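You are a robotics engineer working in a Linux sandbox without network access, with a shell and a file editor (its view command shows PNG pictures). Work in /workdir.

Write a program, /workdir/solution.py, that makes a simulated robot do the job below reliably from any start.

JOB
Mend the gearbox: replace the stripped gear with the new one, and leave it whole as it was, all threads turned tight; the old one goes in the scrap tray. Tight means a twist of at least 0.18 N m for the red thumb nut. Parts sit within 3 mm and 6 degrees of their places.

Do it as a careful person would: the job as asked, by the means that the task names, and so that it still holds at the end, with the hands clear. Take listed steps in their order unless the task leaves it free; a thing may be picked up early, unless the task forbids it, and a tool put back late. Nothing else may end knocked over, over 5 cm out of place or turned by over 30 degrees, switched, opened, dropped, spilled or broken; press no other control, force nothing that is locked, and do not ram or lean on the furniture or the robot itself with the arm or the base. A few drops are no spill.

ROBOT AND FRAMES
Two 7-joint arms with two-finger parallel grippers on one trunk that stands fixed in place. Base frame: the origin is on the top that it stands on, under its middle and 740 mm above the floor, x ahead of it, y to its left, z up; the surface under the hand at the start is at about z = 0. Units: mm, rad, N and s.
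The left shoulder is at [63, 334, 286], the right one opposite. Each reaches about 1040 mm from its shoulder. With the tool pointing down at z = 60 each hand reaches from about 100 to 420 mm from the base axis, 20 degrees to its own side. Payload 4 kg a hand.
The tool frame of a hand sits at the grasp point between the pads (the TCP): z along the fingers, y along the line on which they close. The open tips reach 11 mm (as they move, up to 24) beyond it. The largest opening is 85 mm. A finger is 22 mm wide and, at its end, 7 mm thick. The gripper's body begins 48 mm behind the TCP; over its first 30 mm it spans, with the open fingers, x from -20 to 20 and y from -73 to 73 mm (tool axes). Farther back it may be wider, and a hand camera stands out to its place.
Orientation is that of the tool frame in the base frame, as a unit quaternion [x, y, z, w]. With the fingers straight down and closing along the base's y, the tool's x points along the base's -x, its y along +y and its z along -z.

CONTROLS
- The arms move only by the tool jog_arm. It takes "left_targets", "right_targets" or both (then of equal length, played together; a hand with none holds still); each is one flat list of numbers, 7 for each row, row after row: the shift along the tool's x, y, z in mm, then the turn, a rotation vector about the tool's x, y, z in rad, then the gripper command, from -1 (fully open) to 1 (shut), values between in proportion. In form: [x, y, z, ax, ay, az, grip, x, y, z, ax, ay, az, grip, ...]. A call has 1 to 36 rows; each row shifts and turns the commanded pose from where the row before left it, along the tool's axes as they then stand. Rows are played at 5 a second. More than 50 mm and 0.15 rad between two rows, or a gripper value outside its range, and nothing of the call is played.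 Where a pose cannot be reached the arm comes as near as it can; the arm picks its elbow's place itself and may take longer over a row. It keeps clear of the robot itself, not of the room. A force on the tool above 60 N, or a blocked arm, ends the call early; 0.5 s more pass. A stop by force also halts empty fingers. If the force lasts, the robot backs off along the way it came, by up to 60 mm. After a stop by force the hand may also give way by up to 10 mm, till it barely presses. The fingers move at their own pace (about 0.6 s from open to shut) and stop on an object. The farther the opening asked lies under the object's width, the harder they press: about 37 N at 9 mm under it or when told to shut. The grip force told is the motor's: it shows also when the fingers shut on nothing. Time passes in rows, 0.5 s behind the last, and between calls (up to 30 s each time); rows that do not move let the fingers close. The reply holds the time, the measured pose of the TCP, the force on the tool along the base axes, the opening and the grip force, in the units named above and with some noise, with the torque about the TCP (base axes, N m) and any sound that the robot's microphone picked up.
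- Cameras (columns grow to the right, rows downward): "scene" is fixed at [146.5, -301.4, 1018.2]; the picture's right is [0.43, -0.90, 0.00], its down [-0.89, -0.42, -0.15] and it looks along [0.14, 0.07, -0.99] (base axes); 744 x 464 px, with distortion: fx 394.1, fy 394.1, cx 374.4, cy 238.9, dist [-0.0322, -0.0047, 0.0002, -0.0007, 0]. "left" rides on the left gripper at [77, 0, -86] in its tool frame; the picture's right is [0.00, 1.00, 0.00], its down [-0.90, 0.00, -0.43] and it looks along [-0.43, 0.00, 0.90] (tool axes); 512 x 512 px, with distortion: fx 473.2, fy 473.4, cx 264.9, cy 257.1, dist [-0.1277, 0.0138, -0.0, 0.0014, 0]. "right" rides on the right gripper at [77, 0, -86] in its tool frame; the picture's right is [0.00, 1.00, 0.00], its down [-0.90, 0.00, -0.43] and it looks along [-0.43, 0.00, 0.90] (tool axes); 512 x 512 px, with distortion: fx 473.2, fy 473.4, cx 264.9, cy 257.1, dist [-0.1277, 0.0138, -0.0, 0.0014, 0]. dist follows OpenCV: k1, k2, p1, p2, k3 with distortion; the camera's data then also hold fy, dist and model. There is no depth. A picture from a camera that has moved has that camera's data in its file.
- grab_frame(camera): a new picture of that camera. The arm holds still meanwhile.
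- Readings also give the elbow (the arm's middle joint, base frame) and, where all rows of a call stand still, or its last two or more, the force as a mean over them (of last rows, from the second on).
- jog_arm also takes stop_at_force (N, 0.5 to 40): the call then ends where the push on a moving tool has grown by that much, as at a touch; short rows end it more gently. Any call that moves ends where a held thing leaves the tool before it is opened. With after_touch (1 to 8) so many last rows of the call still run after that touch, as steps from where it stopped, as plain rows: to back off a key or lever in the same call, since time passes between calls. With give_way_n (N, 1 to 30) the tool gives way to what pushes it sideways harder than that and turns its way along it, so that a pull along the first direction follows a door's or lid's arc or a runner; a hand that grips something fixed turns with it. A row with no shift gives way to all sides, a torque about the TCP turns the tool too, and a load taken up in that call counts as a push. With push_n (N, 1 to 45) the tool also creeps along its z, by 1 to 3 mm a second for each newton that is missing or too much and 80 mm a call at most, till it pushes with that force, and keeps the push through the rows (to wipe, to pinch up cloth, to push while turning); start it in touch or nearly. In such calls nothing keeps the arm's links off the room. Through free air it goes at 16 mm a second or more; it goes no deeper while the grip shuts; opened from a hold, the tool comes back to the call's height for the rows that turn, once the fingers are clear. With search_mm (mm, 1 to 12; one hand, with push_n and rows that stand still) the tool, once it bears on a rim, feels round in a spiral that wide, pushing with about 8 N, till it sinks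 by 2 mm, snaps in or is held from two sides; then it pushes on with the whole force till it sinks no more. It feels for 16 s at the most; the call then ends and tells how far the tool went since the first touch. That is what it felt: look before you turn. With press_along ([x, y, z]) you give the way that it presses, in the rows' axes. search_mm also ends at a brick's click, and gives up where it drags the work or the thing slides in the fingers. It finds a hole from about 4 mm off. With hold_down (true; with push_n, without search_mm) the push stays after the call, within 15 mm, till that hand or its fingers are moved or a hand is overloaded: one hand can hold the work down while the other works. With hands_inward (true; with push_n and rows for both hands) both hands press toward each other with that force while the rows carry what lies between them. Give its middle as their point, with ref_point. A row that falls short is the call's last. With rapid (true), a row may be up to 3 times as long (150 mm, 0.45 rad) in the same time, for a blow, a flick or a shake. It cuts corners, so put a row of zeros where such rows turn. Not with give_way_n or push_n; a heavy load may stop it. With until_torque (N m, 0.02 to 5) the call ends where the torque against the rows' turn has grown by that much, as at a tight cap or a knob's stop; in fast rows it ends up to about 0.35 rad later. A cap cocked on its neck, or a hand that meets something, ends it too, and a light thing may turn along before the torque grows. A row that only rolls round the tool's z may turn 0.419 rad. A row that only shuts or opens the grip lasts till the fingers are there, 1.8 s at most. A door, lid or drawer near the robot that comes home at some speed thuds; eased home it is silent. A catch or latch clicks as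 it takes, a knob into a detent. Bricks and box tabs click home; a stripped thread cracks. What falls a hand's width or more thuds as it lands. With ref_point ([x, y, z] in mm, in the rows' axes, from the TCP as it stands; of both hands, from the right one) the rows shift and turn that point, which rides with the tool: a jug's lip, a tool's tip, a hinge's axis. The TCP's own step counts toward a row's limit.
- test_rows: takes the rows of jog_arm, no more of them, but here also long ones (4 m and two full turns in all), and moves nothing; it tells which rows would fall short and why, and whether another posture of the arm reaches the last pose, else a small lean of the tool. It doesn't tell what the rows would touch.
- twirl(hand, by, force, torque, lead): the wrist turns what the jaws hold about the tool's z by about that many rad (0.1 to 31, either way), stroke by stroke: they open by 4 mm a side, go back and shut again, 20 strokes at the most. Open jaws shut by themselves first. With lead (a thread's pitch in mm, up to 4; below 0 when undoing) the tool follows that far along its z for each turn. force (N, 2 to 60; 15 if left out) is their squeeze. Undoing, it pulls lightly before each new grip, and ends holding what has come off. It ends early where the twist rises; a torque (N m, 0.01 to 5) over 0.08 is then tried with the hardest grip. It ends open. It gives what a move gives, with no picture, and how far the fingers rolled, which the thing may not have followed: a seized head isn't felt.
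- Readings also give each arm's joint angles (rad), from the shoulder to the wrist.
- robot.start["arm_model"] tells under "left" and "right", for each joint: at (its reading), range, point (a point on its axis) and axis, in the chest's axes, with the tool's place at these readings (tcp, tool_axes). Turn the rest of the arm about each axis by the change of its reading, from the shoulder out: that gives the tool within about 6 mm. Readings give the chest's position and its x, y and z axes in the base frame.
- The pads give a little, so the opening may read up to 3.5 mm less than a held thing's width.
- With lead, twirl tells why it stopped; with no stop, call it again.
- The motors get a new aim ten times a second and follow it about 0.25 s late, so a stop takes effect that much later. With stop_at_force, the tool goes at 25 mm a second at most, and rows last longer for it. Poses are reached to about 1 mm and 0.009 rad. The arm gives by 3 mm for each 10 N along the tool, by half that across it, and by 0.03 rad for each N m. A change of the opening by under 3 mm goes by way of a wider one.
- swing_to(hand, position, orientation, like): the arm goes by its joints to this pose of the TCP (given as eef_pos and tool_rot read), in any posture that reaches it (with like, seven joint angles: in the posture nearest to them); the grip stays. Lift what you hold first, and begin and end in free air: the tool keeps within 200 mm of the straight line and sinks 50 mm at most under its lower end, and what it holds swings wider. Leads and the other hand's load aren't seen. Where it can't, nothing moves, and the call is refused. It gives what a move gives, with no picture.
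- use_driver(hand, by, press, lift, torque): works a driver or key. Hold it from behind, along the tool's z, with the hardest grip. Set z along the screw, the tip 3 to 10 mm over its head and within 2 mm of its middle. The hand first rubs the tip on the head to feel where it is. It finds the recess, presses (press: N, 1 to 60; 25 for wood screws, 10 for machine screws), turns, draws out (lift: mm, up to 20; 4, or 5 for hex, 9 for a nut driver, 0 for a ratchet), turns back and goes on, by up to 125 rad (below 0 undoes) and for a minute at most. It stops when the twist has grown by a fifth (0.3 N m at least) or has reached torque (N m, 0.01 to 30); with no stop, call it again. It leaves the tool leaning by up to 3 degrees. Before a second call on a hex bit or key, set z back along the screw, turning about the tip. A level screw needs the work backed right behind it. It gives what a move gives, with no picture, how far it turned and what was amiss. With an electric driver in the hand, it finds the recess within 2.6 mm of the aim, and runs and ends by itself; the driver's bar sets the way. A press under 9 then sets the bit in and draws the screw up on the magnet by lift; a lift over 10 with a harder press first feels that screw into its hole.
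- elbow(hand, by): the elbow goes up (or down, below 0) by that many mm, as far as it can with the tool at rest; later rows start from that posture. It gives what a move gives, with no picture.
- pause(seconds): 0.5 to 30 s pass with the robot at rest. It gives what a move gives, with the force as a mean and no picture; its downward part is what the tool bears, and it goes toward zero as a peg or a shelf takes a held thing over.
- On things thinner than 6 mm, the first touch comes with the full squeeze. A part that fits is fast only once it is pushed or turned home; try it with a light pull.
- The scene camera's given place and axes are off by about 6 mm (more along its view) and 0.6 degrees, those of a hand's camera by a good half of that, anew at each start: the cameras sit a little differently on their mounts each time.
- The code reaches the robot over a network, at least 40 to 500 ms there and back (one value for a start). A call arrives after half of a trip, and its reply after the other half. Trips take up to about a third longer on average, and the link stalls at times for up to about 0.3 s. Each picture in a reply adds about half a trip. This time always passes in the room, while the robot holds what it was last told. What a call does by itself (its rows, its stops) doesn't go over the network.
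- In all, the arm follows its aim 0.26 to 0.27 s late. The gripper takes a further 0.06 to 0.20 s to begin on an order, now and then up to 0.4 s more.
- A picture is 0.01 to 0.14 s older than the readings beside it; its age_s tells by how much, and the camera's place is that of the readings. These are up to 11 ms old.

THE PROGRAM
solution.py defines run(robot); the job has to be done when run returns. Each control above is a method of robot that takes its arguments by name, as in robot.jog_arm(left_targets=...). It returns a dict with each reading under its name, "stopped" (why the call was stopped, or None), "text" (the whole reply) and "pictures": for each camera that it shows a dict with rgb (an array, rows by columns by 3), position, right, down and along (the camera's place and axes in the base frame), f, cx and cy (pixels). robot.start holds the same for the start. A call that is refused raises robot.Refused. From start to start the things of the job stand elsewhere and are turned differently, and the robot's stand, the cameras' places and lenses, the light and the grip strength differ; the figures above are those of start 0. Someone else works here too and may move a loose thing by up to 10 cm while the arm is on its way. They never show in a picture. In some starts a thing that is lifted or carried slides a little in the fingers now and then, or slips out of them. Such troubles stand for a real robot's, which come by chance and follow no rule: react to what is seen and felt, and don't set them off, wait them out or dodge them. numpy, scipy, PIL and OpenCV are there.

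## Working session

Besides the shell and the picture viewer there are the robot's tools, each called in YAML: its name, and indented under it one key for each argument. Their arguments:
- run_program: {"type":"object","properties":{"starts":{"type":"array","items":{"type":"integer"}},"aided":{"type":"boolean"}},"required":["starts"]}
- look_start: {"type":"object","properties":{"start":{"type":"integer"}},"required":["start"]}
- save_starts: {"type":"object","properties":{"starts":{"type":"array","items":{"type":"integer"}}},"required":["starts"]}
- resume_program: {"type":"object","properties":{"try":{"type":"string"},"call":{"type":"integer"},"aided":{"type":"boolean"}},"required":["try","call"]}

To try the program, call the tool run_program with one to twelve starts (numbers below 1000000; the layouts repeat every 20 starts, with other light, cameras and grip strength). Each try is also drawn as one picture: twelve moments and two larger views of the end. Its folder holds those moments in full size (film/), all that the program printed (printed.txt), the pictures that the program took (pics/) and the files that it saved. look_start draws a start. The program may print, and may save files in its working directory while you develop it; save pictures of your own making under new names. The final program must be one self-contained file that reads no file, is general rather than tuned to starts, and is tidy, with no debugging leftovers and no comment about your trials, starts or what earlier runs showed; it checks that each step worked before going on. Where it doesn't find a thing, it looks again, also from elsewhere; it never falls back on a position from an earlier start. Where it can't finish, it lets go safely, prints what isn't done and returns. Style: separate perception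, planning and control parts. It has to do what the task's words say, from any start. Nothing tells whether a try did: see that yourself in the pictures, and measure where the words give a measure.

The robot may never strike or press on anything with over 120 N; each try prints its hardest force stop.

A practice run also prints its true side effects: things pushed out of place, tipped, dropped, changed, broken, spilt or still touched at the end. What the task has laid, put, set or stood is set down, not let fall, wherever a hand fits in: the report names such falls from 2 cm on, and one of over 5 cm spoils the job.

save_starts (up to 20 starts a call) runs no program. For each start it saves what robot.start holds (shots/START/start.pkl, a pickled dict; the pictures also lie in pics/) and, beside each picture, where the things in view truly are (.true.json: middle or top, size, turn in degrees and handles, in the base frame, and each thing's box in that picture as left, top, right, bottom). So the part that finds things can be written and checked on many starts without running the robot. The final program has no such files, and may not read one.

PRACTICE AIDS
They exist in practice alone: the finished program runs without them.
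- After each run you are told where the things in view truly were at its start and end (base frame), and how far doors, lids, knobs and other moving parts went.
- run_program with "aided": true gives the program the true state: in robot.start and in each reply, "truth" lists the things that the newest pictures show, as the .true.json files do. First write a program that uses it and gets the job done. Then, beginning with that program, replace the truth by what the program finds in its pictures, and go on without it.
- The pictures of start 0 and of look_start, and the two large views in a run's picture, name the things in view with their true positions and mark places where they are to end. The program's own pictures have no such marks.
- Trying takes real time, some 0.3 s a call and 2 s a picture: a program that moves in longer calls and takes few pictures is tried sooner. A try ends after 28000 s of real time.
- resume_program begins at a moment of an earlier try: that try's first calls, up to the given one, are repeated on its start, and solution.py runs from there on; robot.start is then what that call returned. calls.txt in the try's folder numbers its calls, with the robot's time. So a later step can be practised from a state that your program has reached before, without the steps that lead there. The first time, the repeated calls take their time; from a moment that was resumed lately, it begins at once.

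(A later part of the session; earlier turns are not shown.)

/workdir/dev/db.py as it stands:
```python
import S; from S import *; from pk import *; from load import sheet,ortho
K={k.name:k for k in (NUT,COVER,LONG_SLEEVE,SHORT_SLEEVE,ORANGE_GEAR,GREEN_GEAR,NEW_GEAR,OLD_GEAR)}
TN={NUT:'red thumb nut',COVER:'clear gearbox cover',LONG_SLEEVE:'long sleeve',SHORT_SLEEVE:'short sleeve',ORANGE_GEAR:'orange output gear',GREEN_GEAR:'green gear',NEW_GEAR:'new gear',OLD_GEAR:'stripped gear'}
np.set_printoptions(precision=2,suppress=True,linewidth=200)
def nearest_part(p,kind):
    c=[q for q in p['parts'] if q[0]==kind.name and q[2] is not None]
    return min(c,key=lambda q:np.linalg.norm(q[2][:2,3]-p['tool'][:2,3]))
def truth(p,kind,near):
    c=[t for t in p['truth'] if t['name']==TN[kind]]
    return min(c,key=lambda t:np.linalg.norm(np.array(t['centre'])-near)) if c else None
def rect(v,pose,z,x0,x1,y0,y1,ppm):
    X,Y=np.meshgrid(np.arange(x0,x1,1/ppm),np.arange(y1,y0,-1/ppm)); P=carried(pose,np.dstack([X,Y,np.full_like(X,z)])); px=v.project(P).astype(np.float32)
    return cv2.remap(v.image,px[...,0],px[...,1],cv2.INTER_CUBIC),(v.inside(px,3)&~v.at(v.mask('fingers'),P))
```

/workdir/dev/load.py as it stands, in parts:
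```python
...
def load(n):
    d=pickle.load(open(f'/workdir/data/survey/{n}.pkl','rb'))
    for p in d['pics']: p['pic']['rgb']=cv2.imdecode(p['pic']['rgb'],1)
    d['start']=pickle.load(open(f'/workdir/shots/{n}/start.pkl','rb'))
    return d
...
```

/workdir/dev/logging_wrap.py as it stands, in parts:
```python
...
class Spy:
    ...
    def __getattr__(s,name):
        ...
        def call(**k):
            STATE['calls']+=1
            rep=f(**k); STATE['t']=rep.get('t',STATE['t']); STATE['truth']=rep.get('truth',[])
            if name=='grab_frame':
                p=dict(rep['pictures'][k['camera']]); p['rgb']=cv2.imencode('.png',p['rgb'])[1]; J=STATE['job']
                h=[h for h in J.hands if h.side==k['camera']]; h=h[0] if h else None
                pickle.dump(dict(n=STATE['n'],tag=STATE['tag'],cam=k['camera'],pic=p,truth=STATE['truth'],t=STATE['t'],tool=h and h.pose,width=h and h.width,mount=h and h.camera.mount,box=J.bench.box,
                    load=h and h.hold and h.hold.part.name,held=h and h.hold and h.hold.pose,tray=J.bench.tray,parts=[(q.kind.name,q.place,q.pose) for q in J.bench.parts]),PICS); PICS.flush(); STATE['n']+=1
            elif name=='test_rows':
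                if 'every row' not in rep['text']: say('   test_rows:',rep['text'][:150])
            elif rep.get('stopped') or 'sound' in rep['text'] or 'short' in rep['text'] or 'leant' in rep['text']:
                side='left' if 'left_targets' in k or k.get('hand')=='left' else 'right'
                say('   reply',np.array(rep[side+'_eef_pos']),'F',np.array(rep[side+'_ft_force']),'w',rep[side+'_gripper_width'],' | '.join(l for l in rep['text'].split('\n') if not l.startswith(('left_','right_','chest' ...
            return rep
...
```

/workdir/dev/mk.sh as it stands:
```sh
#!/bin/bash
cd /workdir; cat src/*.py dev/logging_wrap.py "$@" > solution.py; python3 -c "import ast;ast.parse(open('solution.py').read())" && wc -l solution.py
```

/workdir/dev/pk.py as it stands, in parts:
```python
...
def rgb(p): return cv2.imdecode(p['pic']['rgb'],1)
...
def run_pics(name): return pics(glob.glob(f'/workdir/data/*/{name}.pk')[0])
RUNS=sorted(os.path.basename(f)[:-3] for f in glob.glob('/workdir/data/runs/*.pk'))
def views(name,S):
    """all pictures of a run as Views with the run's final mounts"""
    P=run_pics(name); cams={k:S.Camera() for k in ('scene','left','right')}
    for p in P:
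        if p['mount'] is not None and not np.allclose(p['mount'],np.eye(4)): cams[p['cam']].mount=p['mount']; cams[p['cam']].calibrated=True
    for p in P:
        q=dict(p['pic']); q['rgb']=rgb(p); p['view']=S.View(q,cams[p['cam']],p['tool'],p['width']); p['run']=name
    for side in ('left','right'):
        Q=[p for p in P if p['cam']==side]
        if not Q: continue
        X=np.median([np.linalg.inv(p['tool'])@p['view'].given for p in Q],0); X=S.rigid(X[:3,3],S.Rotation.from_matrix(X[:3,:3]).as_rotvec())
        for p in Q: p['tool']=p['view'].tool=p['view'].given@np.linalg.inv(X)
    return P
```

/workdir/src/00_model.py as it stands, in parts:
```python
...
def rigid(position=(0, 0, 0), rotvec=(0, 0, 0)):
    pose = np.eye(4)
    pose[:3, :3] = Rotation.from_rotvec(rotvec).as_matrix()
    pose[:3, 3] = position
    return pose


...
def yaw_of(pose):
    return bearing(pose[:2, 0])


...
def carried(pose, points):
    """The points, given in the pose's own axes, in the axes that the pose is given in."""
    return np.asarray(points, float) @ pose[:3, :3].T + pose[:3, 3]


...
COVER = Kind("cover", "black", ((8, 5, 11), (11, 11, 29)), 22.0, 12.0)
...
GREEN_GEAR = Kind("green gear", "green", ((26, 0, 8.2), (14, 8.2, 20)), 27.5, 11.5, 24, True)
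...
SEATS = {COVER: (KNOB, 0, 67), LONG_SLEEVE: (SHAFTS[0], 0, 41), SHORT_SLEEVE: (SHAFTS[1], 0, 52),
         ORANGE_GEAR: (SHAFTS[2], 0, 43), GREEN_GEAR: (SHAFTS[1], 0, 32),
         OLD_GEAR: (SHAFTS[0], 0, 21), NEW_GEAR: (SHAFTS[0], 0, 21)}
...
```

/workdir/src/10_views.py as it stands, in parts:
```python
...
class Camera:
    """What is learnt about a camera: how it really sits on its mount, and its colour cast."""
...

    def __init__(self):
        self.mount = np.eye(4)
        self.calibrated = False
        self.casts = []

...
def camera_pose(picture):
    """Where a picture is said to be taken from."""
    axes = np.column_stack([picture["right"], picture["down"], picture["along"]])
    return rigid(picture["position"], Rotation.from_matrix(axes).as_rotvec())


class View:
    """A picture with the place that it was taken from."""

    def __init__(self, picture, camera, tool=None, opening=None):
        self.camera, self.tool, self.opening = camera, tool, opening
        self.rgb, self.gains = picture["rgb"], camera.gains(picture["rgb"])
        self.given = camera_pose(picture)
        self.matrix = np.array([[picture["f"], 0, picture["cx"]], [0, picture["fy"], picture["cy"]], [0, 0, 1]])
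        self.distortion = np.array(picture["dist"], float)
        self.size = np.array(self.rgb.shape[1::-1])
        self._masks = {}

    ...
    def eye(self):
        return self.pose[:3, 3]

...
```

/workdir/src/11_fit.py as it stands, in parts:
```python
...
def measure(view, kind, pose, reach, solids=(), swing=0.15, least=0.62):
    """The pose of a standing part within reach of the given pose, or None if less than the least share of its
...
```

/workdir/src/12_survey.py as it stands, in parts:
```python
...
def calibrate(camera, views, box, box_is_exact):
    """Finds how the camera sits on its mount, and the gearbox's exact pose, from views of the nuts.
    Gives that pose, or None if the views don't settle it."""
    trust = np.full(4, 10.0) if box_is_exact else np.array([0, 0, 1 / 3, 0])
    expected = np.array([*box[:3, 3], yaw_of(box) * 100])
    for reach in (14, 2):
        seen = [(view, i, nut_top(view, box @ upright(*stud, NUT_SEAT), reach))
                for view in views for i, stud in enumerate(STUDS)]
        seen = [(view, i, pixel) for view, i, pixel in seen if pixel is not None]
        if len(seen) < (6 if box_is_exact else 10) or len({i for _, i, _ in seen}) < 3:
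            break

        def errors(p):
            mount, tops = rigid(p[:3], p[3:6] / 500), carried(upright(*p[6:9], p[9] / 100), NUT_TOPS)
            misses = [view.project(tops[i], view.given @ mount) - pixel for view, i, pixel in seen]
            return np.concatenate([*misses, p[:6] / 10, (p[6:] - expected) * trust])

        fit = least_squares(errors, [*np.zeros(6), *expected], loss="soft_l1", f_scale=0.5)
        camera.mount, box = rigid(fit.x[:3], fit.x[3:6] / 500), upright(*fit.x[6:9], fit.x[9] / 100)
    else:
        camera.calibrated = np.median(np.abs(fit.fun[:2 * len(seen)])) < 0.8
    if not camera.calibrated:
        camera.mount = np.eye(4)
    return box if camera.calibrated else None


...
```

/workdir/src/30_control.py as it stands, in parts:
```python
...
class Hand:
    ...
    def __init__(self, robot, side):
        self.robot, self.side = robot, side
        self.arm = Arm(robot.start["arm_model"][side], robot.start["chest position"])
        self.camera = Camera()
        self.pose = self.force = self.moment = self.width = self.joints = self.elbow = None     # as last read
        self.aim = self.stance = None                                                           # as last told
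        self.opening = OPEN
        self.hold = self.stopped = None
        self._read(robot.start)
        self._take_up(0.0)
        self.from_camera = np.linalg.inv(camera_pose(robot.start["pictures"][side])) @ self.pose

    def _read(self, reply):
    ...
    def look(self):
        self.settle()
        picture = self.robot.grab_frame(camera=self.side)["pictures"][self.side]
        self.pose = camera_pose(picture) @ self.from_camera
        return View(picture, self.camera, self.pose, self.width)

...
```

```bash
cd /workdir; python3 - <<'E'
def sub(p,a,b):
    s=open(p).read(); assert s.count(a)==1,(p,a,s.count(a)); open(p,'w').write(s.replace(a,b))
sub('src/10_views.py','''    def __init__(self):
        self.mount = np.eye(4)
''','''    def __init__(self, on_tool=None):
        self.on_tool = on_tool      # where a hand's camera is said to sit in the tool frame
        self.mount = np.eye(4)      # and where it sits, from there
''')
sub('src/10_views.py','''    """A picture with the place that it was taken from."""
''','''    """A picture with the place that it was taken from. A hand's camera is placed by the readings of
    its tool, so that what it measures is in the same frame as the hand's moves."""
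''')
sub('src/10_views.py','''        self.given = camera_pose(picture)
''','''        self.given = camera_pose(picture) if tool is None else tool @ camera.on_tool
''')
sub('src/30_control.py','''        self.camera = Camera()
        self.pose =''','''        self.pose =''')
sub('src/30_control.py','''        self.from_camera = np.linalg.inv(camera_pose(robot.start["pictures"][side])) @ self.pose
''','''        self.camera = Camera(np.linalg.inv(self.pose) @ camera_pose(robot.start["pictures"][side]))
''')
sub('src/30_control.py','''        self.pose = camera_pose(picture) @ self.from_camera
''','')
sub('src/12_survey.py','np.array([0, 0, 1 / 3, 0])','np.array([0, 0, 2.0, 0])')
s=open('dev/db.py').read()
s=s[:s.index('def views(')]+'''def views(name,S):
    """all pictures of a run as Views with the run's final mounts"""
    P=run_pics(name); cams={k:S.Camera() for k in ('scene','left','right')}
    for p in P:
        if p['mount'] is not None and not np.allclose(p['mount'],np.eye(4)): cams[p['cam']].mount=p['mount']; cams[p['cam']].calibrated=True
    for side in ('left','right'):
        Q=[p for p in P if p['cam']==side]
        if not Q: continue
        if 'on_tool' in Q[0]: cams[side].on_tool=Q[0]['on_tool']; continue
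        X=np.median([np.linalg.inv(p['tool'])@camera_pose(p['pic']) for p in Q],0); X=cams[side].on_tool=S.rigid(X[:3,3],S.Rotation.from_matrix(X[:3,:3]).as_rotvec())
        for p in Q: p['tool']=camera_pose(p['pic'])@np.linalg.inv(X)
    for p in P:
        q=dict(p['pic']); q['rgb']=rgb(p); p['view']=S.View(q,cams[p['cam']],p['tool'],p['width']); p['run']=name
    return P
'''
open('dev/db.py','w').write(s)
sub('dev/logging_wrap.py',"mount=h and h.camera.mount,","mount=h and h.camera.mount,on_tool=h and h.camera.on_tool,")
E
cd dev; cat > q3.py <<'E'
from db import *
import pickle,sys
for n in map(int,sys.argv[1:]):
    P=run_pics(f'024_start{n}'); st=pickle.load(open(f'/workdir/shots/{n}/start.pkl','rb'))
    Q=[p for p in P if 'measure_gearbox' in p['tag']]; side=Q[0]['cam']; Q=[p for p in Q if p['cam']==side]
    T=rigid(st[side+'_eef_pos'],Rotation.from_quat(st[side+'_tool_rot']).as_rotvec()); cam=Camera(np.linalg.inv(T)@camera_pose(st['pictures'][side]))
    tr={}
    for p in P[:40]:
        for t in p['truth']: tr.setdefault(t['name'],t)
    box=calibrate(cam,[View(dict(p['pic'],rgb=rgb(p)),cam,p['tool'],p['width']) for p in Q],Q[0]['box'],False)
    out='%d %s err %s z %.2f yaw %.2f mount %s'%(n,side,carried(box,SEATS[GREEN_GEAR])[:2]-tr['green gear']['centre'][:2],box[2,3],np.degrees(yaw_of(box))-tr['green gear']['yaw'],cam.mount[:3,3])
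    E=[]
    for p in P:
        if p['cam']!=side or 'pick_up' not in p['tag'] or p['load']: continue
        k=K[p['tag'].split('pick_up:')[1].split('/')[0]]; q=nearest_part(p,k)
        if q[1]!='table' or k is COVER: continue
        v=View(dict(p['pic'],rgb=rgb(p)),cam,p['tool'],p['width']); r=measure(v,k,q[2],4); t=truth(p,k,q[2][:3,3])
        if r is not None and t: E.append(r[:2,3]-t['centre'][:2])
    if E: out+=' table n%d mean %s sd %s'%(len(E),np.mean(E,0),np.std(E,0))
    print(out,flush=True)
E
python3 q3.py 16 7 17 0 14 19 > f1.txt & python3 q3.py 2 12 8 18 15 13 > f2.txt; wait; cat f1.txt f2.txt; python3 fake.py a.png 13
```

```text
16 right err [-0.42 -0.42] z -0.01 yaw 0.05 mount [ 2.94 -0.68 -9.12]
7 right err [0.03 0.11] z 0.01 yaw -0.04 mount [-3.81 -1.04  3.95] table n38 mean [ 0.09 -0.16] sd [0.25 0.32]
17 right err [0.01 0.08] z 0.02 yaw -0.05 mount [-0.29 -2.88  6.01] table n40 mean [-0.05 -0.  ] sd [0.4  0.31]
0 left err [-0.4   0.36] z 0.01 yaw 0.05 mount [ 0.89 -0.99  4.36] table n16 mean [-0.16 -0.08] sd [0.36 0.27]
14 left err [-0.05  0.26] z 0.04 yaw -0.05 mount [-0.88  2.46 -3.8 ] table n16 mean [0.13 0.12] sd [0.25 0.19]
19 right err [0.08 0.07] z 0.01 yaw -0.04 mount [-2.2  -1.68  0.7 ] table n34 mean [-0.05 -0.01] sd [0.31 0.31]
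2 right err [0.02 0.23] z 0.02 yaw 0.02 mount [ 1.88 -1.6   5.15] table n24 mean [ 0.01 -0.13] sd [0.41 0.34]
12 right err [-0.04  0.2 ] z 0.00 yaw 0.01 mount [ 1.61 -1.36 -0.11] table n36 mean [-0.1  -0.03] sd [0.39 0.25]
8 left err [-0.11  0.1 ] z -0.11 yaw -0.02 mount [ 0.24 -0.76  5.27] table n22 mean [0.03 0.07] sd [0.4  0.45]
18 right err [-0.01  0.12] z 0.01 yaw -0.01 mount [-0.93 -1.56 -1.8 ] table n34 mean [0.01 0.06] sd [0.29 0.36]
15 left err [-0.11  0.08] z 0.03 yaw -0.02 mount [1.7  0.64 0.63] table n21 mean [ 0.1  -0.05] sd [0.32 0.32]
13 right err [0.06 0.08] z 0.06 yaw 0.01 mount [ 0.65 -0.12 -3.82]
13 right sim 1064 calls 552 cpu 21 |thu r ^137>ta |thu r ^137>ta |thu r ^137>ta |cov r ^137>ta |lon r ^127>ta |sho r ^120>ta |ora r ^143>ta |gre r ^128>ta |str r ^128>tr |new r ^131>se/0.35 |gre r ^128>se |ora r ^143>se |lon r ^127>se |sho r ^120>se |cov r ^137>se |thu r ^137>se |thu r ^137>se |thu r ^137>seTraceback (most recent call last):
  File "<stdin>", line 25, in <module>
ValueError: substring not found
```

```bash
cd /workdir; python3 - <<'E'
s=open('dev/pk.py').read()
s=s[:s.index('def views(')]+'''def views(name,S):
    """all pictures of a run as Views with the run's final mounts"""
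    P=run_pics(name); cams={k:S.Camera() for k in ('scene','left','right')}
    for p in P:
        if p['mount'] is not None and not np.allclose(p['mount'],np.eye(4)): cams[p['cam']].mount=p['mount']; cams[p['cam']].calibrated=True
    for side in ('left','right'):
        Q=[p for p in P if p['cam']==side]
        if not Q: continue
        if 'on_tool' in Q[0]: cams[side].on_tool=Q[0]['on_tool']; continue
        X=np.median([np.linalg.inv(p['tool'])@S.camera_pose(p['pic']) for p in Q],0); X=cams[side].on_tool=S.rigid(X[:3,3],S.Rotation.from_matrix(X[:3,:3]).as_rotvec())
        for p in Q: p['tool']=S.camera_pose(p['pic'])@np.linalg.inv(X)
    for p in P:
        q=dict(p['pic']); q['rgb']=rgb(p); p['view']=S.View(q,cams[p['cam']],p['tool'],p['width']); p['run']=name
    return P
'''
open('dev/pk.py','w').write(s)
p='dev/logging_wrap.py'; s=open(p).read(); open(p,'w').write(s.replace("mount=h and h.camera.mount,","mount=h and h.camera.mount,on_tool=h and h.camera.on_tool,"))
E
grep -n "on_tool" src/* | cut -c1-150; dev/mk.sh dev/watch.py
```

```text
src/10_views.py:11:    def __init__(self, on_tool=None):
src/10_views.py:12:        self.on_tool = on_tool      # where a hand's camera is said to sit in the tool frame
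src/10_views.py:41:        self.given = camera_pose(picture) if tool is None else tool @ camera.on_tool
2151 solution.py
```

run_program:
  starts: [30,21,24,25,26,29,31,20,28,23,36,33]
  aided: true

```text
start 30: the program ran to its end; ended at 1864 s after 918 calls; force stops 0; side effects: none; picture: runs/026_start30/film.png
truly, at the start (base frame, mm): new gear middle [50.0, 137.0, 10.0], turned 31.0 degrees; green gear middle [165.0, 92.0, 42.0], turned -90.0 degrees; orange output gear middle [165.0, 54.0, 64.0], turned -90.0 degrees; long sleeve middle [165.0, 129.0, 54.0], turned -90.0 degrees; short sleeve middle [165.0, 92.0, 59.0], turned -90.0 degrees; clear gearbox cover middle [165.0, 98.0, 82.0], turned -90.0 degrees; red thumb nut middle [133.0, 190.0, 81.0], turned -90.0 degrees; red thumb nut middle [197.0, 190.0, 81.0], turned -90.0 degrees; red thumb nut middle [165.0, 6.0, 81.0], turned -90.0 degrees; stripped gear middle [167.0, 129.0, 31.0], turned -90.0 degrees; scrap tray top [180.0, -180.0, 4.0], turned -90.0 degrees; leaflet middle [407.0, 218.0, 133.0], turned -84.0 degrees; scrap tray middle [180.0, -180.0, 18.0], turned -90.0 degrees; small stock bin middle [250.0, 685.0, 35.0], turned -90.0 degrees
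truly, at the end (base frame, mm): new gear middle [165.0, 128.0, 31.0], turned 35.0 degrees; green gear middle [165.0, 92.0, 42.0], turned -137.0 degrees; orange output gear middle [165.0, 54.0, 64.0], turned -54.0 degrees; short sleeve middle [165.0, 92.0, 59.0], turned -90.0 degrees; clear gearbox cover middle [165.0, 99.0, 81.0], turned -90.0 degrees; red thumb nut middle [133.0, 190.0, 81.0], turned 5.0 degrees; red thumb nut middle [197.0, 190.0, 81.0], turned -80.0 degrees; red thumb nut middle [165.0, 6.0, 81.0], turned -103.0 degrees; stripped gear middle [189.0, -157.0, 14.0], turned -82.0 degrees; scrap tray top [180.0, -180.0, 4.0], turned -90.0 degrees; scrap tray middle [180.0, -180.0, 18.0], turned -90.0 degrees; leaflet middle [407.0, 218.0, 133.0], turned -84.0 degrees; small stock bin middle [250.0, 685.0, 35.0], turned -90.0 degrees
Trying again: the long sleeve is not where it was.
Done: the new gear is in, the nuts are tight, and the stripped gear is in the scrap tray.

start 21: the program ran to its end; ended at 1558 s after 952 calls; force stops 0; side effects: none; picture: runs/026_start21/film.png
truly, at the start (base frame, mm): new gear middle [233.0, 85.0, 10.0], turned -177.0 degrees; green gear middle [215.0, -258.0, 42.0], turned -90.0 degrees; orange output gear middle [215.0, -296.0, 64.0], turned -90.0 degrees; long sleeve middle [215.0, -221.0, 54.0], turned -90.0 degrees; short sleeve middle [215.0, -258.0, 59.0], turned -90.0 degrees; clear gearbox cover middle [215.0, -252.0, 82.0], turned -90.0 degrees; red thumb nut middle [183.0, -160.0, 81.0], turned -90.0 degrees; red thumb nut middle [247.0, -160.0, 81.0], turned -90.0 degrees; red thumb nut middle [215.0, -344.0, 81.0], turned -90.0 degrees; stripped gear middle [217.0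, -221.0, 31.0], turned -90.0 degrees; leaflet middle [584.0, -142.0, 133.0], turned -71.0 degrees; scrap tray middle [230.0, -530.0, 18.0], turned -90.0 degrees
truly, at the end (base frame, mm): new gear middle [215.0, -222.0, 31.0], turned 145.0 degrees; green gear middle [215.0, -258.0, 42.0], turned -133.0 degrees; orange output gear middle [215.0, -297.0, 64.0], turned -126.0 degrees; long sleeve middle [215.0, -222.0, 54.0], turned -89.0 degrees; short sleeve middle [215.0, -258.0, 59.0], turned -135.0 degrees; clear gearbox cover middle [215.0, -252.0, 81.0], turned -90.0 degrees; red thumb nut middle [183.0, -160.0, 81.0], turned -67.0 degrees; red thumb nut middle [247.0, -160.0, 81.0], turned -107.0 degrees; red thumb nut middle [215.0, -344.0, 81.0], turned 45.0 degrees; stripped gear middle [234.0, -529.0, 14.0], turned 86.0 degrees; scrap tray top [230.0, -530.0, 4.0], turned -90.0 degrees; leaflet middle [584.0, -142.0, 133.0], turned -71.0 degrees
Done: the new gear is in, the nuts are tight, and the stripped gear is in the scrap tray.

start 24: the program ran to its end; ended at 2120 s after 1126 calls; force stops 0; side effects: none; picture: runs/026_start24/film.png
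truly, at the start (base frame, mm): new gear middle [235.0, 22.0, 10.0], turned -180.0 degrees; green gear middle [215.0, -308.0, 42.0], turned -90.0 degrees; orange output gear middle [215.0, -346.0, 64.0], turned -90.0 degrees; long sleeve middle [215.0, -271.0, 54.0], turned -90.0 degrees; short sleeve middle [215.0, -308.0, 59.0], turned -90.0 degrees; clear gearbox cover middle [215.0, -302.0, 82.0], turned -90.0 degrees; red thumb nut middle [183.0, -210.0, 81.0], turned -90.0 degrees; red thumb nut middle [247.0, -210.0, 81.0], turned -90.0 degrees; stripped gear middle [217.0, -271.0, 31.0], turned -90.0 degrees; scrap tray top [230.0, -580.0, 4.0], turned -90.0 degrees; leaflet middle [499.0, -418.0, 133.0], turned -88.0 degrees; scrap tray middle [230.0, -580.0, 18.0], turned -90.0 degrees; small stock bin middle [300.0, -885.0, 35.0], turned -90.0 degrees
truly, at the end (base frame, mm): new gear middle [215.0, -272.0, 31.0], turned 173.0 degrees; green gear middle [215.0, -308.0, 42.0], turned -12.0 degrees; orange output gear middle [215.0, -346.0, 64.0], turned -71.0 degrees; long sleeve middle [215.0, -271.0, 54.0], turned -90.0 degrees; short sleeve middle [215.0, -308.0, 59.0], turned -90.0 degrees; clear gearbox cover middle [215.0, -302.0, 81.0], turned -90.0 degrees; red thumb nut middle [183.0, -210.0, 81.0], turned -77.0 degrees; red thumb nut middle [247.0, -210.0, 81.0], turned -89.0 degrees; red thumb nut middle [215.0, -394.0, 81.0], turned -86.0 degrees; stripped gear middle [240.0, -582.0, 14.0], turned -130.0 degrees; small stock bin middle [300.0, 285.0, 35.0], turned -90.0 degrees
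Trying again: the right hand found no way.
Done: the new gear is in, the nuts are tight, and the stripped gear is in the scrap tray.

start 25: the program ran to its end; ended at 1736 s after 1092 calls; force stops 0; side effects: none; picture: runs/026_start25/film.png
truly, at the start (base frame, mm): new gear middle [392.0, -249.0, 10.0], turned 150.0 degrees; green gear middle [215.0, -258.0, 42.0], turned -90.0 degrees; orange output gear middle [215.0, -296.0, 64.0], turned -90.0 degrees; long sleeve middle [215.0, -221.0, 54.0], turned -90.0 degrees; short sleeve middle [215.0, -258.0, 59.0], turned -90.0 degrees; clear gearbox cover middle [215.0, -252.0, 82.0], turned -90.0 degrees; red thumb nut middle [183.0, -160.0, 81.0], turned -90.0 degrees; red thumb nut middle [247.0, -160.0, 81.0], turned -90.0 degrees; red thumb nut middle [215.0, -344.0, 81.0], turned -90.0 degrees; stripped gear middle [217.0, -221.0, 31.0], turned -90.0 degrees; scrap tray top [230.0, -530.0, 4.0], turned -90.0 degrees; scrap tray middle [230.0, -530.0, 18.0], turned -90.0 degrees; leaflet middle [604.0, -252.0, 133.0], turned -76.0 degrees
truly, at the end (base frame, mm): new gear middle [215.0, -222.0, 31.0], turned 117.0 degrees; green gear middle [215.0, -258.0, 42.0], turned -104.0 degrees; orange output gear middle [215.0, -296.0, 64.0], turned -83.0 degrees; long sleeve middle [215.0, -222.0, 54.0], turned -90.0 degrees; short sleeve middle [215.0, -258.0, 59.0], turned -90.0 degrees; clear gearbox cover middle [215.0, -252.0, 81.0], turned -90.0 degrees; red thumb nut middle [183.0, -160.0, 81.0], turned -52.0 degrees; red thumb nut middle [247.0, -160.0, 81.0], turned -77.0 degrees; red thumb nut middle [215.0, -344.0, 81.0], turned 46.0 degrees; stripped gear middle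 [235.0, -528.0, 14.0], turned -4.0 degrees; scrap tray top [230.0, -530.0, 4.0], turned -90.0 degrees; leaflet middle [604.0, -252.0, 133.0], turned -76.0 degrees
Trying again: the right arm was stopped on its way: None.
Trying again: the orange gear is not in the fingers.
Trying again: the orange gear slid in the fingers.
Trying again: the thumb nut slid in the fingers.
Done: the new gear is in, the nuts are tight, and the stripped gear is in the scrap tray.

start 26: the program ran to its end; ended at 1926 s after 1009 calls; force stops 0; side effects: none; picture: runs/026_start26/film.png
truly, at the start (base frame, mm): new gear middle [313.0, -72.0, 10.0], turned 116.0 degrees; green gear middle [228.0, -136.0, 42.0], turned -45.0 degrees; orange output gear middle [255.0, -163.0, 64.0], turned -45.0 degrees; long sleeve middle [203.0, -111.0, 54.0], turned -45.0 degrees; short sleeve middle [228.0, -136.0, 59.0], turned -45.0 degrees; clear gearbox cover middle [224.0, -132.0, 82.0], turned -45.0 degrees; red thumb nut middle [136.0, -90.0, 81.0], turned -45.0 degrees; red thumb nut middle [182.0, -45.0, 81.0], turned -45.0 degrees; red thumb nut middle [289.0, -197.0, 81.0], turned -45.0 degrees; stripped gear middle [204.0, -109.0, 31.0], turned -45.0 degrees; scrap tray top [431.0, -318.0, 4.0], turned -45.0 degrees; leaflet middle [521.0, -7.0, 133.0], turned -35.0 degrees; small stock bin middle [697.0, -484.0, 35.0], turned -45.0 degrees; scrap tray middle [431.0, -318.0, 18.0], turned -45.0 degrees
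truly, at the end (base frame, mm): new gear middle [203.0, -111.0, 31.0], turned 79.0 degrees; green gear middle [228.0, -137.0, 42.0], turned -31.0 degrees; orange output gear middle [255.0, -163.0, 64.0], turned -24.0 degrees; long sleeve middle [203.0, -111.0, 54.0], turned -67.0 degrees; short sleeve middle [228.0, -137.0, 59.0], turned -67.0 degrees; clear gearbox cover middle [224.0, -132.0, 81.0], turned -45.0 degrees; red thumb nut middle [136.0, -90.0, 81.0], turned 45.0 degrees; red thumb nut middle [182.0, -45.0, 81.0], turned -47.0 degrees; red thumb nut middle [289.0, -197.0, 81.0], turned -50.0 degrees; stripped gear middle [420.0, -312.0, 14.0], turned 173.0 degrees; scrap tray top [431.0, -318.0, 4.0], turned -45.0 degrees; leaflet middle [521.0, -7.0, 133.0], turned -35.0 degrees
Trying again: the cover slid in the fingers.
Trying again: the cover slid in the fingers.
Done: the new gear is in, the nuts are tight, and the stripped gear is in the scrap tray.

start 29: the program ran to its end; ended at 1579 s after 945 calls; force stops 0; side effects: none; picture: runs/026_start29/film.png
truly, at the start (base frame, mm): new gear middle [237.0, 310.0, 10.0], turned 72.0 degrees; green gear middle [215.0, 42.0, 42.0], turned -90.0 degrees; orange output gear middle [215.0, 4.0, 64.0], turned -90.0 degrees; long sleeve middle [215.0, 79.0, 54.0], turned -90.0 degrees; short sleeve middle [215.0, 42.0, 59.0], turned -90.0 degrees; clear gearbox cover middle [215.0, 48.0, 82.0], turned -90.0 degrees; red thumb nut middle [183.0, 140.0, 81.0], turned -90.0 degrees; red thumb nut middle [247.0, 140.0, 81.0], turned -90.0 degrees; red thumb nut middle [215.0, -44.0, 81.0], turned -90.0 degrees; stripped gear middle [217.0, 79.0, 31.0], turned -90.0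 degrees; scrap tray top [148.0, -116.0, 4.0], turned 172.0 degrees; leaflet middle [464.0, 127.0, 133.0], turned -85.0 degrees
truly, at the end (base frame, mm): new gear middle [215.0, 78.0, 31.0], turned 63.0 degrees; green gear middle [215.0, 42.0, 42.0], turned -77.0 degrees; orange output gear middle [215.0, 4.0, 64.0], turned -96.0 degrees; long sleeve middle [215.0, 79.0, 54.0], turned -90.0 degrees; short sleeve middle [215.0, 43.0, 59.0], turned -91.0 degrees; clear gearbox cover middle [215.0, 49.0, 81.0], turned -90.0 degrees; red thumb nut middle [183.0, 140.0, 81.0], turned -96.0 degrees; red thumb nut middle [247.0, 140.0, 81.0], turned -79.0 degrees; red thumb nut middle [215.0, -44.0, 81.0], turned -99.0 degrees; stripped gear middle [153.0, -115.0, 14.0], turned -97.0 degrees; scrap tray top [148.0, -116.0, 4.0], turned 172.0 degrees; scrap tray middle [148.0, -116.0, 18.0], turned 172.0 degrees; leaflet middle [464.0, 127.0, 133.0], turned -85.0 degrees
Done: the new gear is in, the nuts are tight, and the stripped gear is in the scrap tray.

start 31: the program ran to its end; ended at 1605 s after 957 calls; force stops 0; side effects: none; picture: runs/026_start31/film.png
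truly, at the start (base frame, mm): new gear middle [212.0, -322.0, 10.0], turned -20.0 degrees; green gear middle [264.0, -172.0, 42.0], turned -45.0 degrees; orange output gear middle [291.0, -199.0, 64.0], turned -45.0 degrees; long sleeve middle [238.0, -146.0, 54.0], turned -45.0 degrees; short sleeve middle [264.0, -172.0, 59.0], turned -45.0 degrees; clear gearbox cover middle [260.0, -168.0, 82.0], turned -45.0 degrees; red thumb nut middle [172.0, -125.0, 81.0], turned -45.0 degrees; red thumb nut middle [217.0, -80.0, 81.0], turned -45.0 degrees; red thumb nut middle [325.0, -233.0, 81.0], turned -45.0 degrees; stripped gear middle [239.0, -144.0, 31.0], turned -45.0 degrees; scrap tray top [467.0, -354.0, 4.0], turned -45.0 degrees; leaflet middle [513.0, -70.0, 133.0], turned -31.0 degrees; scrap tray middle [467.0, -354.0, 18.0], turned -45.0 degrees
truly, at the end (base frame, mm): new gear middle [238.0, -146.0, 31.0], turned -17.0 degrees; green gear middle [264.0, -172.0, 42.0], turned 31.0 degrees; orange output gear middle [291.0, -199.0, 64.0], turned -38.0 degrees; long sleeve middle [238.0, -146.0, 54.0], turned -45.0 degrees; short sleeve middle [264.0, -172.0, 59.0], turned -67.0 degrees; clear gearbox cover middle [259.0, -167.0, 81.0], turned -45.0 degrees; red thumb nut middle [172.0, -125.0, 81.0], turned -43.0 degrees; red thumb nut middle [217.0, -80.0, 81.0], turned -180.0 degrees; red thumb nut middle [325.0, -233.0, 81.0], turned -61.0 degrees; stripped gear middle [457.0, -342.0, 14.0], turned -45.0 degrees; scrap tray top [467.0, -354.0, 4.0], turned -45.0 degrees; leaflet middle [513.0, -70.0, 133.0], turned -31.0 degrees
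Done: the new gear is in, the nuts are tight, and the stripped gear is in the scrap tray.

start 20: the program ran to its end; ended at 1560 s after 920 calls; force stops 0; side effects: none; picture: runs/026_start20/film.png
truly, at the start (base frame, mm): new gear middle [122.0, -245.0, 10.0], turned -51.0 degrees; green gear middle [264.0, -172.0, 42.0], turned -45.0 degrees; orange output gear middle [291.0, -199.0, 64.0], turned -45.0 degrees; long sleeve middle [238.0, -146.0, 54.0], turned -45.0 degrees; short sleeve middle [264.0, -172.0, 59.0], turned -45.0 degrees; clear gearbox cover middle [260.0, -168.0, 82.0], turned -45.0 degrees; red thumb nut middle [172.0, -125.0, 81.0], turned -45.0 degrees; red thumb nut middle [217.0, -80.0, 81.0], turned -45.0 degrees; red thumb nut middle [325.0, -233.0, 81.0], turned -45.0 degrees; stripped gear middle [239.0, -144.0, 31.0], turned -45.0 degrees; scrap tray top [467.0, -353.0, 4.0], turned -45.0 degrees; leaflet middle [603.0, 1.0, 133.0], turned -40.0 degrees; scrap tray middle [467.0, -353.0, 18.0], turned -45.0 degrees
truly, at the end (base frame, mm): new gear middle [238.0, -146.0, 31.0], turned -128.0 degrees; green gear middle [264.0, -172.0, 42.0], turned -33.0 degrees; orange output gear middle [291.0, -199.0, 64.0], turned -50.0 degrees; long sleeve middle [238.0, -146.0, 54.0], turned -67.0 degrees; short sleeve middle [264.0, -172.0, 59.0], turned 0.0 degrees; clear gearbox cover middle [259.0, -168.0, 81.0], turned -45.0 degrees; red thumb nut middle [172.0, -125.0, 81.0], turned -53.0 degrees; red thumb nut middle [217.0, -80.0, 81.0], turned -38.0 degrees; red thumb nut middle [325.0, -233.0, 81.0], turned -39.0 degrees; stripped gear middle [450.0, -343.0, 14.0], turned -45.0 degrees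; scrap tray top [467.0, -353.0, 4.0], turned -45.0 degrees; leaflet middle [603.0, 1.0, 133.0], turned -40.0 degrees
Done: the new gear is in, the nuts are tight, and the stripped gear is in the scrap tray.

start 28: the program ran to its end; ended at 2192 s after 1337 calls; force stops 0; side effects: none; picture: runs/026_start28/film.png
truly, at the start (base frame, mm): new gear middle [292.0, -6.0, 10.0], turned -172.0 degrees; green gear middle [215.0, -308.0, 42.0], turned -90.0 degrees; orange output gear middle [215.0, -346.0, 64.0], turned -90.0 degrees; long sleeve middle [215.0, -271.0, 54.0], turned -90.0 degrees; short sleeve middle [215.0, -308.0, 59.0], turned -90.0 degrees; clear gearbox cover middle [215.0, -302.0, 82.0], turned -90.0 degrees; red thumb nut middle [183.0, -210.0, 81.0], turned -90.0 degrees; red thumb nut middle [247.0, -210.0, 81.0], turned -90.0 degrees; red thumb nut middle [215.0, -394.0, 81.0], turned -90.0 degrees; stripped gear middle [217.0, -271.0, 31.0], turned -90.0 degrees; scrap tray top [230.0, -580.0, 4.0], turned -90.0 degrees; leaflet middle [541.0, -283.0, 133.0], turned -89.0 degrees; scrap tray middle [230.0, -580.0, 18.0], turned -90.0 degrees
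truly, at the end (base frame, mm): new gear middle [215.0, -272.0, 31.0], turned 173.0 degrees; green gear middle [215.0, -308.0, 42.0], turned -101.0 degrees; orange output gear middle [215.0, -346.0, 64.0], turned -100.0 degrees; long sleeve middle [215.0, -272.0, 54.0], turned -90.0 degrees; short sleeve middle [215.0, -308.0, 59.0], turned -90.0 degrees; clear gearbox cover middle [214.0, -303.0, 81.0], turned -90.0 degrees; red thumb nut middle [183.0, -210.0, 81.0], turned -68.0 degrees; red thumb nut middle [247.0, -210.0, 81.0], turned -87.0 degrees; red thumb nut middle [215.0, -394.0, 81.0], turned -94.0 degrees; stripped gear middle [236.0, -575.0, 14.0], turned -10.0 degrees; scrap tray top [230.0, -580.0, 4.0], turned -90.0 degrees; leaflet middle [541.0, -283.0, 133.0], turned -89.0 degrees; small stock bin middle [300.0, 285.0, 35.0], turned -90.0 degrees
Trying again: the cover is not in the fingers.
Trying again: the stripped gear is not in the fingers.
Trying again: the green gear slid in the fingers.
Trying again: the cover is not where it was.
Trying again: the cover is not in the fingers.
Trying again: the cover is not in the fingers.
Trying again: the cover stopped 2.3 mm short of its seat.
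Done: the new gear is in, the nuts are tight, and the stripped gear is in the scrap tray.

start 23: the program ran to its end; ended at 2083 s after 1160 calls; force stops 0; side effects: none; picture: runs/026_start23/film.png
truly, at the start (base frame, mm): new gear middle [135.0, 36.0, 10.0], turned 77.0 degrees; green gear middle [215.0, -258.0, 42.0], turned -90.0 degrees; orange output gear middle [215.0, -296.0, 64.0], turned -90.0 degrees; long sleeve middle [215.0, -221.0, 54.0], turned -90.0 degrees; short sleeve middle [215.0, -258.0, 59.0], turned -90.0 degrees; clear gearbox cover middle [215.0, -252.0, 82.0], turned -90.0 degrees; red thumb nut middle [183.0, -160.0, 81.0], turned -90.0 degrees; red thumb nut middle [247.0, -160.0, 81.0], turned -90.0 degrees; red thumb nut middle [215.0, -344.0, 81.0], turned -90.0 degrees; stripped gear middle [217.0, -221.0, 31.0], turned -90.0 degrees; scrap tray top [230.0, -530.0, 4.0], turned -90.0 degrees; leaflet middle [565.0, -312.0, 133.0], turned -104.0 degrees; scrap tray middle [230.0, -530.0, 18.0], turned -90.0 degrees
truly, at the end (base frame, mm): new gear middle [135.0, 36.0, 10.0], turned 77.0 degrees; green gear middle [215.0, -258.0, 42.0], turned -90.0 degrees; orange output gear middle [215.0, -296.0, 64.0], turned -90.0 degrees; long sleeve middle [215.0, -221.0, 54.0], turned -90.0 degrees; short sleeve middle [215.0, -258.0, 59.0], turned -90.0 degrees; clear gearbox cover middle [215.0, -252.0, 82.0], turned -90.0 degrees; red thumb nut middle [296.0, -64.0, 9.0], turned 145.0 degrees; red thumb nut middle [247.0, -160.0, 81.0], turned -90.0 degrees; red thumb nut middle [215.0, -344.0, 81.0], turned -90.0 degrees; stripped gear middle [217.0, -221.0, 31.0], turned -90.0 degrees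; small stock bin middle [300.0, 335.0, 35.0], turned -90.0 degrees; leaflet middle [565.0, -312.0, 133.0], turned -104.0 degrees
Trying again: the thumb nut is not in the fingers.
Giving up: Stuck('the thumb nut could not be brought to the table').
Not done: thumb nut to the table, thumb nut to the table, thumb nut to the table, cover to the table, long sleeve to the table, short sleeve to the table, orange gear to the table, green gear to the table, stripped gear to the tray, new gear to the seat, green gear to the seat, orange gear to the seat, long sleeve to the seat, short sleeve to the seat, cover to the seat, thumb nut to the seat, thumb nut to the seat, thumb nut to the seat.

start 36: the program ran to its end; ended at 1778 s after 954 calls; force stops 0; side effects: none; picture: runs/026_start36/film.png
truly, at the start (base frame, mm): new gear middle [418.0, 166.0, 10.0], turned 135.0 degrees; green gear middle [253.0, 161.0, 42.0], turned -135.0 degrees; orange output gear middle [225.0, 133.0, 64.0], turned -135.0 degrees; long sleeve middle [278.0, 186.0, 54.0], turned -135.0 degrees; short sleeve middle [253.0, 161.0, 59.0], turned -135.0 degrees; clear gearbox cover middle [257.0, 165.0, 82.0], turned -135.0 degrees; red thumb nut middle [299.0, 252.0, 81.0], turned -135.0 degrees; red thumb nut middle [344.0, 207.0, 81.0], turned -135.0 degrees; red thumb nut middle [192.0, 100.0, 81.0], turned -135.0 degrees; stripped gear middle [280.0, 185.0, 31.0], turned -135.0 degrees; scrap tray top [161.0, 4.0, 4.0], turned 35.0 degrees; leaflet middle [488.0, -18.0, 133.0], turned -125.0 degrees; scrap tray middle [161.0, 4.0, 18.0], turned 35.0 degrees; small stock bin middle [732.0, 520.0, 35.0], turned -135.0 degrees
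truly, at the end (base frame, mm): new gear middle [279.0, 186.0, 31.0], turned 73.0 degrees; green gear middle [253.0, 161.0, 42.0], turned -149.0 degrees; orange output gear middle [225.0, 134.0, 64.0], turned -128.0 degrees; long sleeve middle [279.0, 186.0, 54.0], turned -158.0 degrees; short sleeve middle [252.0, 160.0, 59.0], turned -157.0 degrees; clear gearbox cover middle [257.0, 166.0, 81.0], turned -135.0 degrees; red thumb nut middle [299.0, 252.0, 81.0], turned -123.0 degrees; red thumb nut middle [344.0, 207.0, 81.0], turned -104.0 degrees; red thumb nut middle [192.0, 100.0, 81.0], turned -118.0 degrees; stripped gear middle [164.0, 7.0, 14.0], turned -122.0 degrees; scrap tray top [161.0, 4.0, 4.0], turned 35.0 degrees; leaflet middle [488.0, -18.0, 133.0], turned -125.0 degrees; scrap tray middle [161.0, 4.0, 18.0], turned 35.0 degrees
Done: the new gear is in, the nuts are tight, and the stripped gear is in the scrap tray.

start 33: the program ran to its end; ended at 1954 s after 1193 calls; force stops 0; side effects: none; picture: runs/026_start33/film.png
truly, at the start (base frame, mm): green gear middle [215.0, 142.0, 42.0], turned -90.0 degrees; orange output gear middle [215.0, 104.0, 64.0], turned -90.0 degrees; long sleeve middle [215.0, 179.0, 54.0], turned -90.0 degrees; short sleeve middle [215.0, 142.0, 59.0], turned -90.0 degrees; clear gearbox cover middle [215.0, 148.0, 82.0], turned -90.0 degrees; red thumb nut middle [183.0, 240.0, 81.0], turned -90.0 degrees; red thumb nut middle [247.0, 240.0, 81.0], turned -90.0 degrees; red thumb nut middle [215.0, 56.0, 81.0], turned -90.0 degrees; stripped gear middle [217.0, 179.0, 31.0], turned -90.0 degrees; scrap tray top [221.0, -37.0, 4.0], turned 82.0 degrees; leaflet middle [492.0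, 232.0, 133.0], turned -99.0 degrees; scrap tray middle [221.0, -37.0, 18.0], turned 82.0 degrees; small stock bin middle [300.0, 735.0, 35.0], turned -90.0 degrees
truly, at the end (base frame, mm): new gear middle [215.0, 179.0, 31.0], turned 76.0 degrees; green gear middle [215.0, 142.0, 42.0], turned -83.0 degrees; orange output gear middle [215.0, 104.0, 64.0], turned -93.0 degrees; long sleeve middle [215.0, 178.0, 54.0], turned -90.0 degrees; short sleeve middle [215.0, 142.0, 59.0], turned 157.0 degrees; clear gearbox cover middle [215.0, 149.0, 81.0], turned -90.0 degrees; red thumb nut middle [183.0, 240.0, 81.0], turned -6.0 degrees; red thumb nut middle [247.0, 240.0, 81.0], turned -91.0 degrees; red thumb nut middle [215.0, 56.0, 81.0], turned -97.0 degrees; stripped gear middle [223.0, -36.0, 14.0], turned -132.0 degrees; scrap tray top [221.0, -37.0, 4.0], turned 82.0 degrees; scrap tray middle [221.0, -37.0, 18.0], turned 82.0 degrees; leaflet middle [492.0, 232.0, 133.0], turned -99.0 degrees
Trying again: the green gear slid in the fingers.
Trying again: the green gear slid in the fingers.
Trying again: the green gear is not in the fingers.
Trying again: the orange gear is not where it was.
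Trying again: the cover is not where it was.
Done: the new gear is in, the nuts are tight, and the stripped gear is in the scrap tray.
```

```bash
cd /workdir; mkdir -p data/r026; for d in runs/026_*; do b=$(basename $d); cp $d/log.txt data/r026/$b.txt; cp $d/pics.pk data/r026/$b.pk; done; python3 dev/lg.py 026 20 21 24 25 26 29 30 31 36 33 | cut -c1-190
```

```text
== 026_start20
1560.1 #920 main left calibrated [np.True_, np.True_] real 1871.177173614502
== 026_start21
1557.5 #952 main left calibrated [np.True_, np.True_] real 1869.0102927684784
== 026_start24
1004.1 #497 scrap right RAISED Retry('the right hand found no way')
1026.2 #508 put_aside right -> None
1386.2 #740 press left 4 -> None
1419.9 #768 hold cover w 22.1 UNSEEN pose[391.5 55.2 -0. ] y14.3 t0.2 TRUE [403.0, 58.0, 15.0] y14.0 t0
1637.0 #885 twists 0.04(-47) 0.08(-50) 0.10(-52) 0.14(-54) 0.11(-54) 0.06(-54) 0.08(-55) 0.16(-57) 0.12(-59) 0.24(-61) 0.22(-63) 0.28(-65) 0.22(-67) 0.28(-69) 0.25(-71) 0.28(-73) 0.26(-74) 0
2120.0 #1126 main left calibrated [np.True_, np.True_] real 2552.401380777359
== 026_start25
 785.7 #454 pick_up right stripped gear<table pose[ 393.3 -136.6 0. ] y-155.3 t0.0> RAISED Retry('the right arm was stopped on its way: None')
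 973.3 #598 reply [ 317.3 -102.3 147.1] F [-2.6 -1.1 -0.2] w 0.2 stopped in row 12 (left hand): the held thing left the tool
 973.3 #598 insert left RAISED Retry('the orange gear is not in the fingers')
 975.7 #600 put_aside left -> None
1004.8 #625 locate orange gear [378.6 14.8 21. ] -> pose[377.8 21.8 0. ] y0.9 t0.0
1004.8 #625 find orange gear<table pose[377.8 21.8 0. ] y0.9 t0.0> -> None
1042.4 #652 hold orange gear w 15.7 d [ 4. -0.1] dyaw -0.56 pose[ 213.6 -296.2 92.2] y-28.5 t0.4 TRUE [215.0, -299.0, 112.0] y-84.0 t0
1042.4 #652 insert left RAISED Retry('the orange gear slid in the fingers')
1057.3 #663 put_aside left -> None
1549.0 #994 hold thumb nut w 25.0 d [-2.8 0.1] dyaw 0.00 pose[ 215. -344.7 108.6] y26.3 t0.1 TRUE [215.0, -344.0, 122.0] y-57.0 t0
1549.0 #994 screw_on left RAISED Retry('the thumb nut slid in the fingers')
1568.1 #1006 put_aside left -> None
1736.0 #1092 main left calibrated [np.True_, np.True_] real 2105.932988166809
== 026_start26
1211.4 #660 insert left RAISED Retry('the cover slid in the fingers')
1249.9 #671 put_aside left -> None
1275.3 #692 hold cover w 22.0 d [-1.6 0.1] dyaw 0.56 pose[249.2 173.3 -0. ] y50.4 t0.1 TRUE [256.0, 183.0, 15.0] y50.0 t0
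1292.0 #698 insert left RAISED Retry('the cover slid in the fingers')
1334.5 #708 put_aside left -> None
1357.2 #727 hold cover w 22.0 UNSEEN pose[249.6 174.6 -0.2] y50.4 t0.1 TRUE [257.0, 184.0, 15.0] y50.0 t0
1926.1 #1009 main left calibrated [np.True_, np.True_] real 2259.6721138954163
== 026_start29
 474.5 #265 seen thumb nut table d [1.6 3. ] pose[ 297.2 -133.3 0. ] y-90.7 t0.0 TRUE [297.0, -133.0, 9.0] y2.0 t0
1058.7 #661 press right 4 -> None
1578.7 #945 main right calibrated [np.True_, np.True_] real 1921.8919909000397
== 026_start30
1101.2 #539 UNSEEN long sleeve lost d [0. 0.] pose[198.9 -64.5 0. ] y-88.8 t0.0 TRUE [199.0, -65.0, 13.0] y-89.0 t0
1101.2 #539 pick_up right long sleeve<lost pose[198.9 -64.5 0. ] y-88.8 t0.0> RAISED Retry('the long sleeve is not where it was')
1141.6 #563 locate long sleeve [196.4 -69.1 12.8] -> pose[199.1 -64.6 0. ] y0.0 t0.0
1141.6 #563 find long sleeve<table pose[199.1 -64.6 0. ] y0.0 t0.0> -> None
1864.2 #918 main right calibrated [np.True_, False] real 2203.4472019672394
== 026_start31
1604.7 #957 main left calibrated [np.True_, np.True_] real 1936.6104998588562
== 026_start33
 939.1 #561 hold green gear w 27.3 d [-3. 0.1] dyaw 0.29 pose[214.6 143.4 95.1] y-82.8 t0.3 TRUE [215.0, 143.0, 109.0] y-82.0 t0
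 939.1 #561 insert right RAISED Retry('the green gear slid in the fingers')
 955.4 #571 put_aside right -> None
 979.1 #590 hold green gear w 27.0 d [-2.8 0.1] dyaw 0.04 pose[215.4 139.4 93.8] y-82.9 t0.2 TRUE [215.0, 139.0, 107.0] y-83.0 t0
 979.1 #590 insert right RAISED Retry('the green gear slid in the fingers')
 996.8 #601 put_aside right -> None
1017.5 #618 reply [356.1 -89.3 129.8] F [-0.2 0.6 0.3] w 0.0 stopped in row 9 (right hand): the held thing left the tool
1017.5 #618 insert right RAISED Retry('the green gear is not in the fingers')
1020.0 #620 put_aside right -> None
1053.8 #646 locate green gear [462.4 -78.5 10. ] -> pose[463. -79.1 0. ] y-13.2 t0.0
1053.8 #646 find green gear<table pose[463. -79.1 0. ] y-13.2 t0.0> -> None
1092.2 #673 hold green gear w 27.4 d [-2.8 0.2] dyaw -0.08 pose[213.7 141. 92. ] y37.3 t0.1 TRUE [214.0, 141.0, 106.0] y-83.0 t0
1110.2 #682 press right 4 -> None
1120.4 #689 seen green gear seat d [0.5 2.7] pose[215.1 142.1 31.9] y37.1 t0.0 TRUE [215.0, 142.0, 42.0] y-83.0 t0
1126.3 #693 UNSEEN orange gear lost d [0. 0.] pose[ 272.5 -184.1 0. ] y-122.9 t0.0 TRUE [184.0, -216.0, 21.0] y-122.0 t0
1126.3 #693 pick_up right orange gear<lost pose[ 272.5 -184.1 0. ] y-122.9 t0.0> RAISED Retry('the orange gear is not where it was')
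1162.1 #718 locate orange gear [ 190.8 -212.5 21. ] -> pose[ 184.2 -215.5 0. ] y3.0 t0.0
1162.1 #718 find orange gear<table pose[ 184.2 -215.5 0. ] y3.0 t0.0> -> None
1314.3 #833 UNSEEN cover lost d [0. 0.] pose[ 488.2 -257.3 0. ] y34.6 t0.0 TRUE [498.0, -250.0, 15.0] y35.0 t0
1314.3 #833 pick_up right cover<lost pose[ 488.2 -257.3 0. ] y34.6 t0.0> RAISED Retry('the cover is not where it was')
1345.7 #857 locate cover [ 378.6 -214.9 14.5] -> None
1376.2 #878 locate cover [ 451.8 -146.7 14.5] -> None
1412.3 #902 locate cover [ 489.6 -260. 14.5] -> pose[ 488.6 -257.3 0. ] y34.7 t0.0
1412.3 #902 find cover<table pose[ 488.6 -257.3 0. ] y34.7 t0.0> -> None
1953.8 #1193 main right calibrated [np.True_, np.True_] real 2283.6427726745605
== 026_start36
1778.0 #954 main right calibrated [np.True_, np.True_] real 2124.765743970871
```

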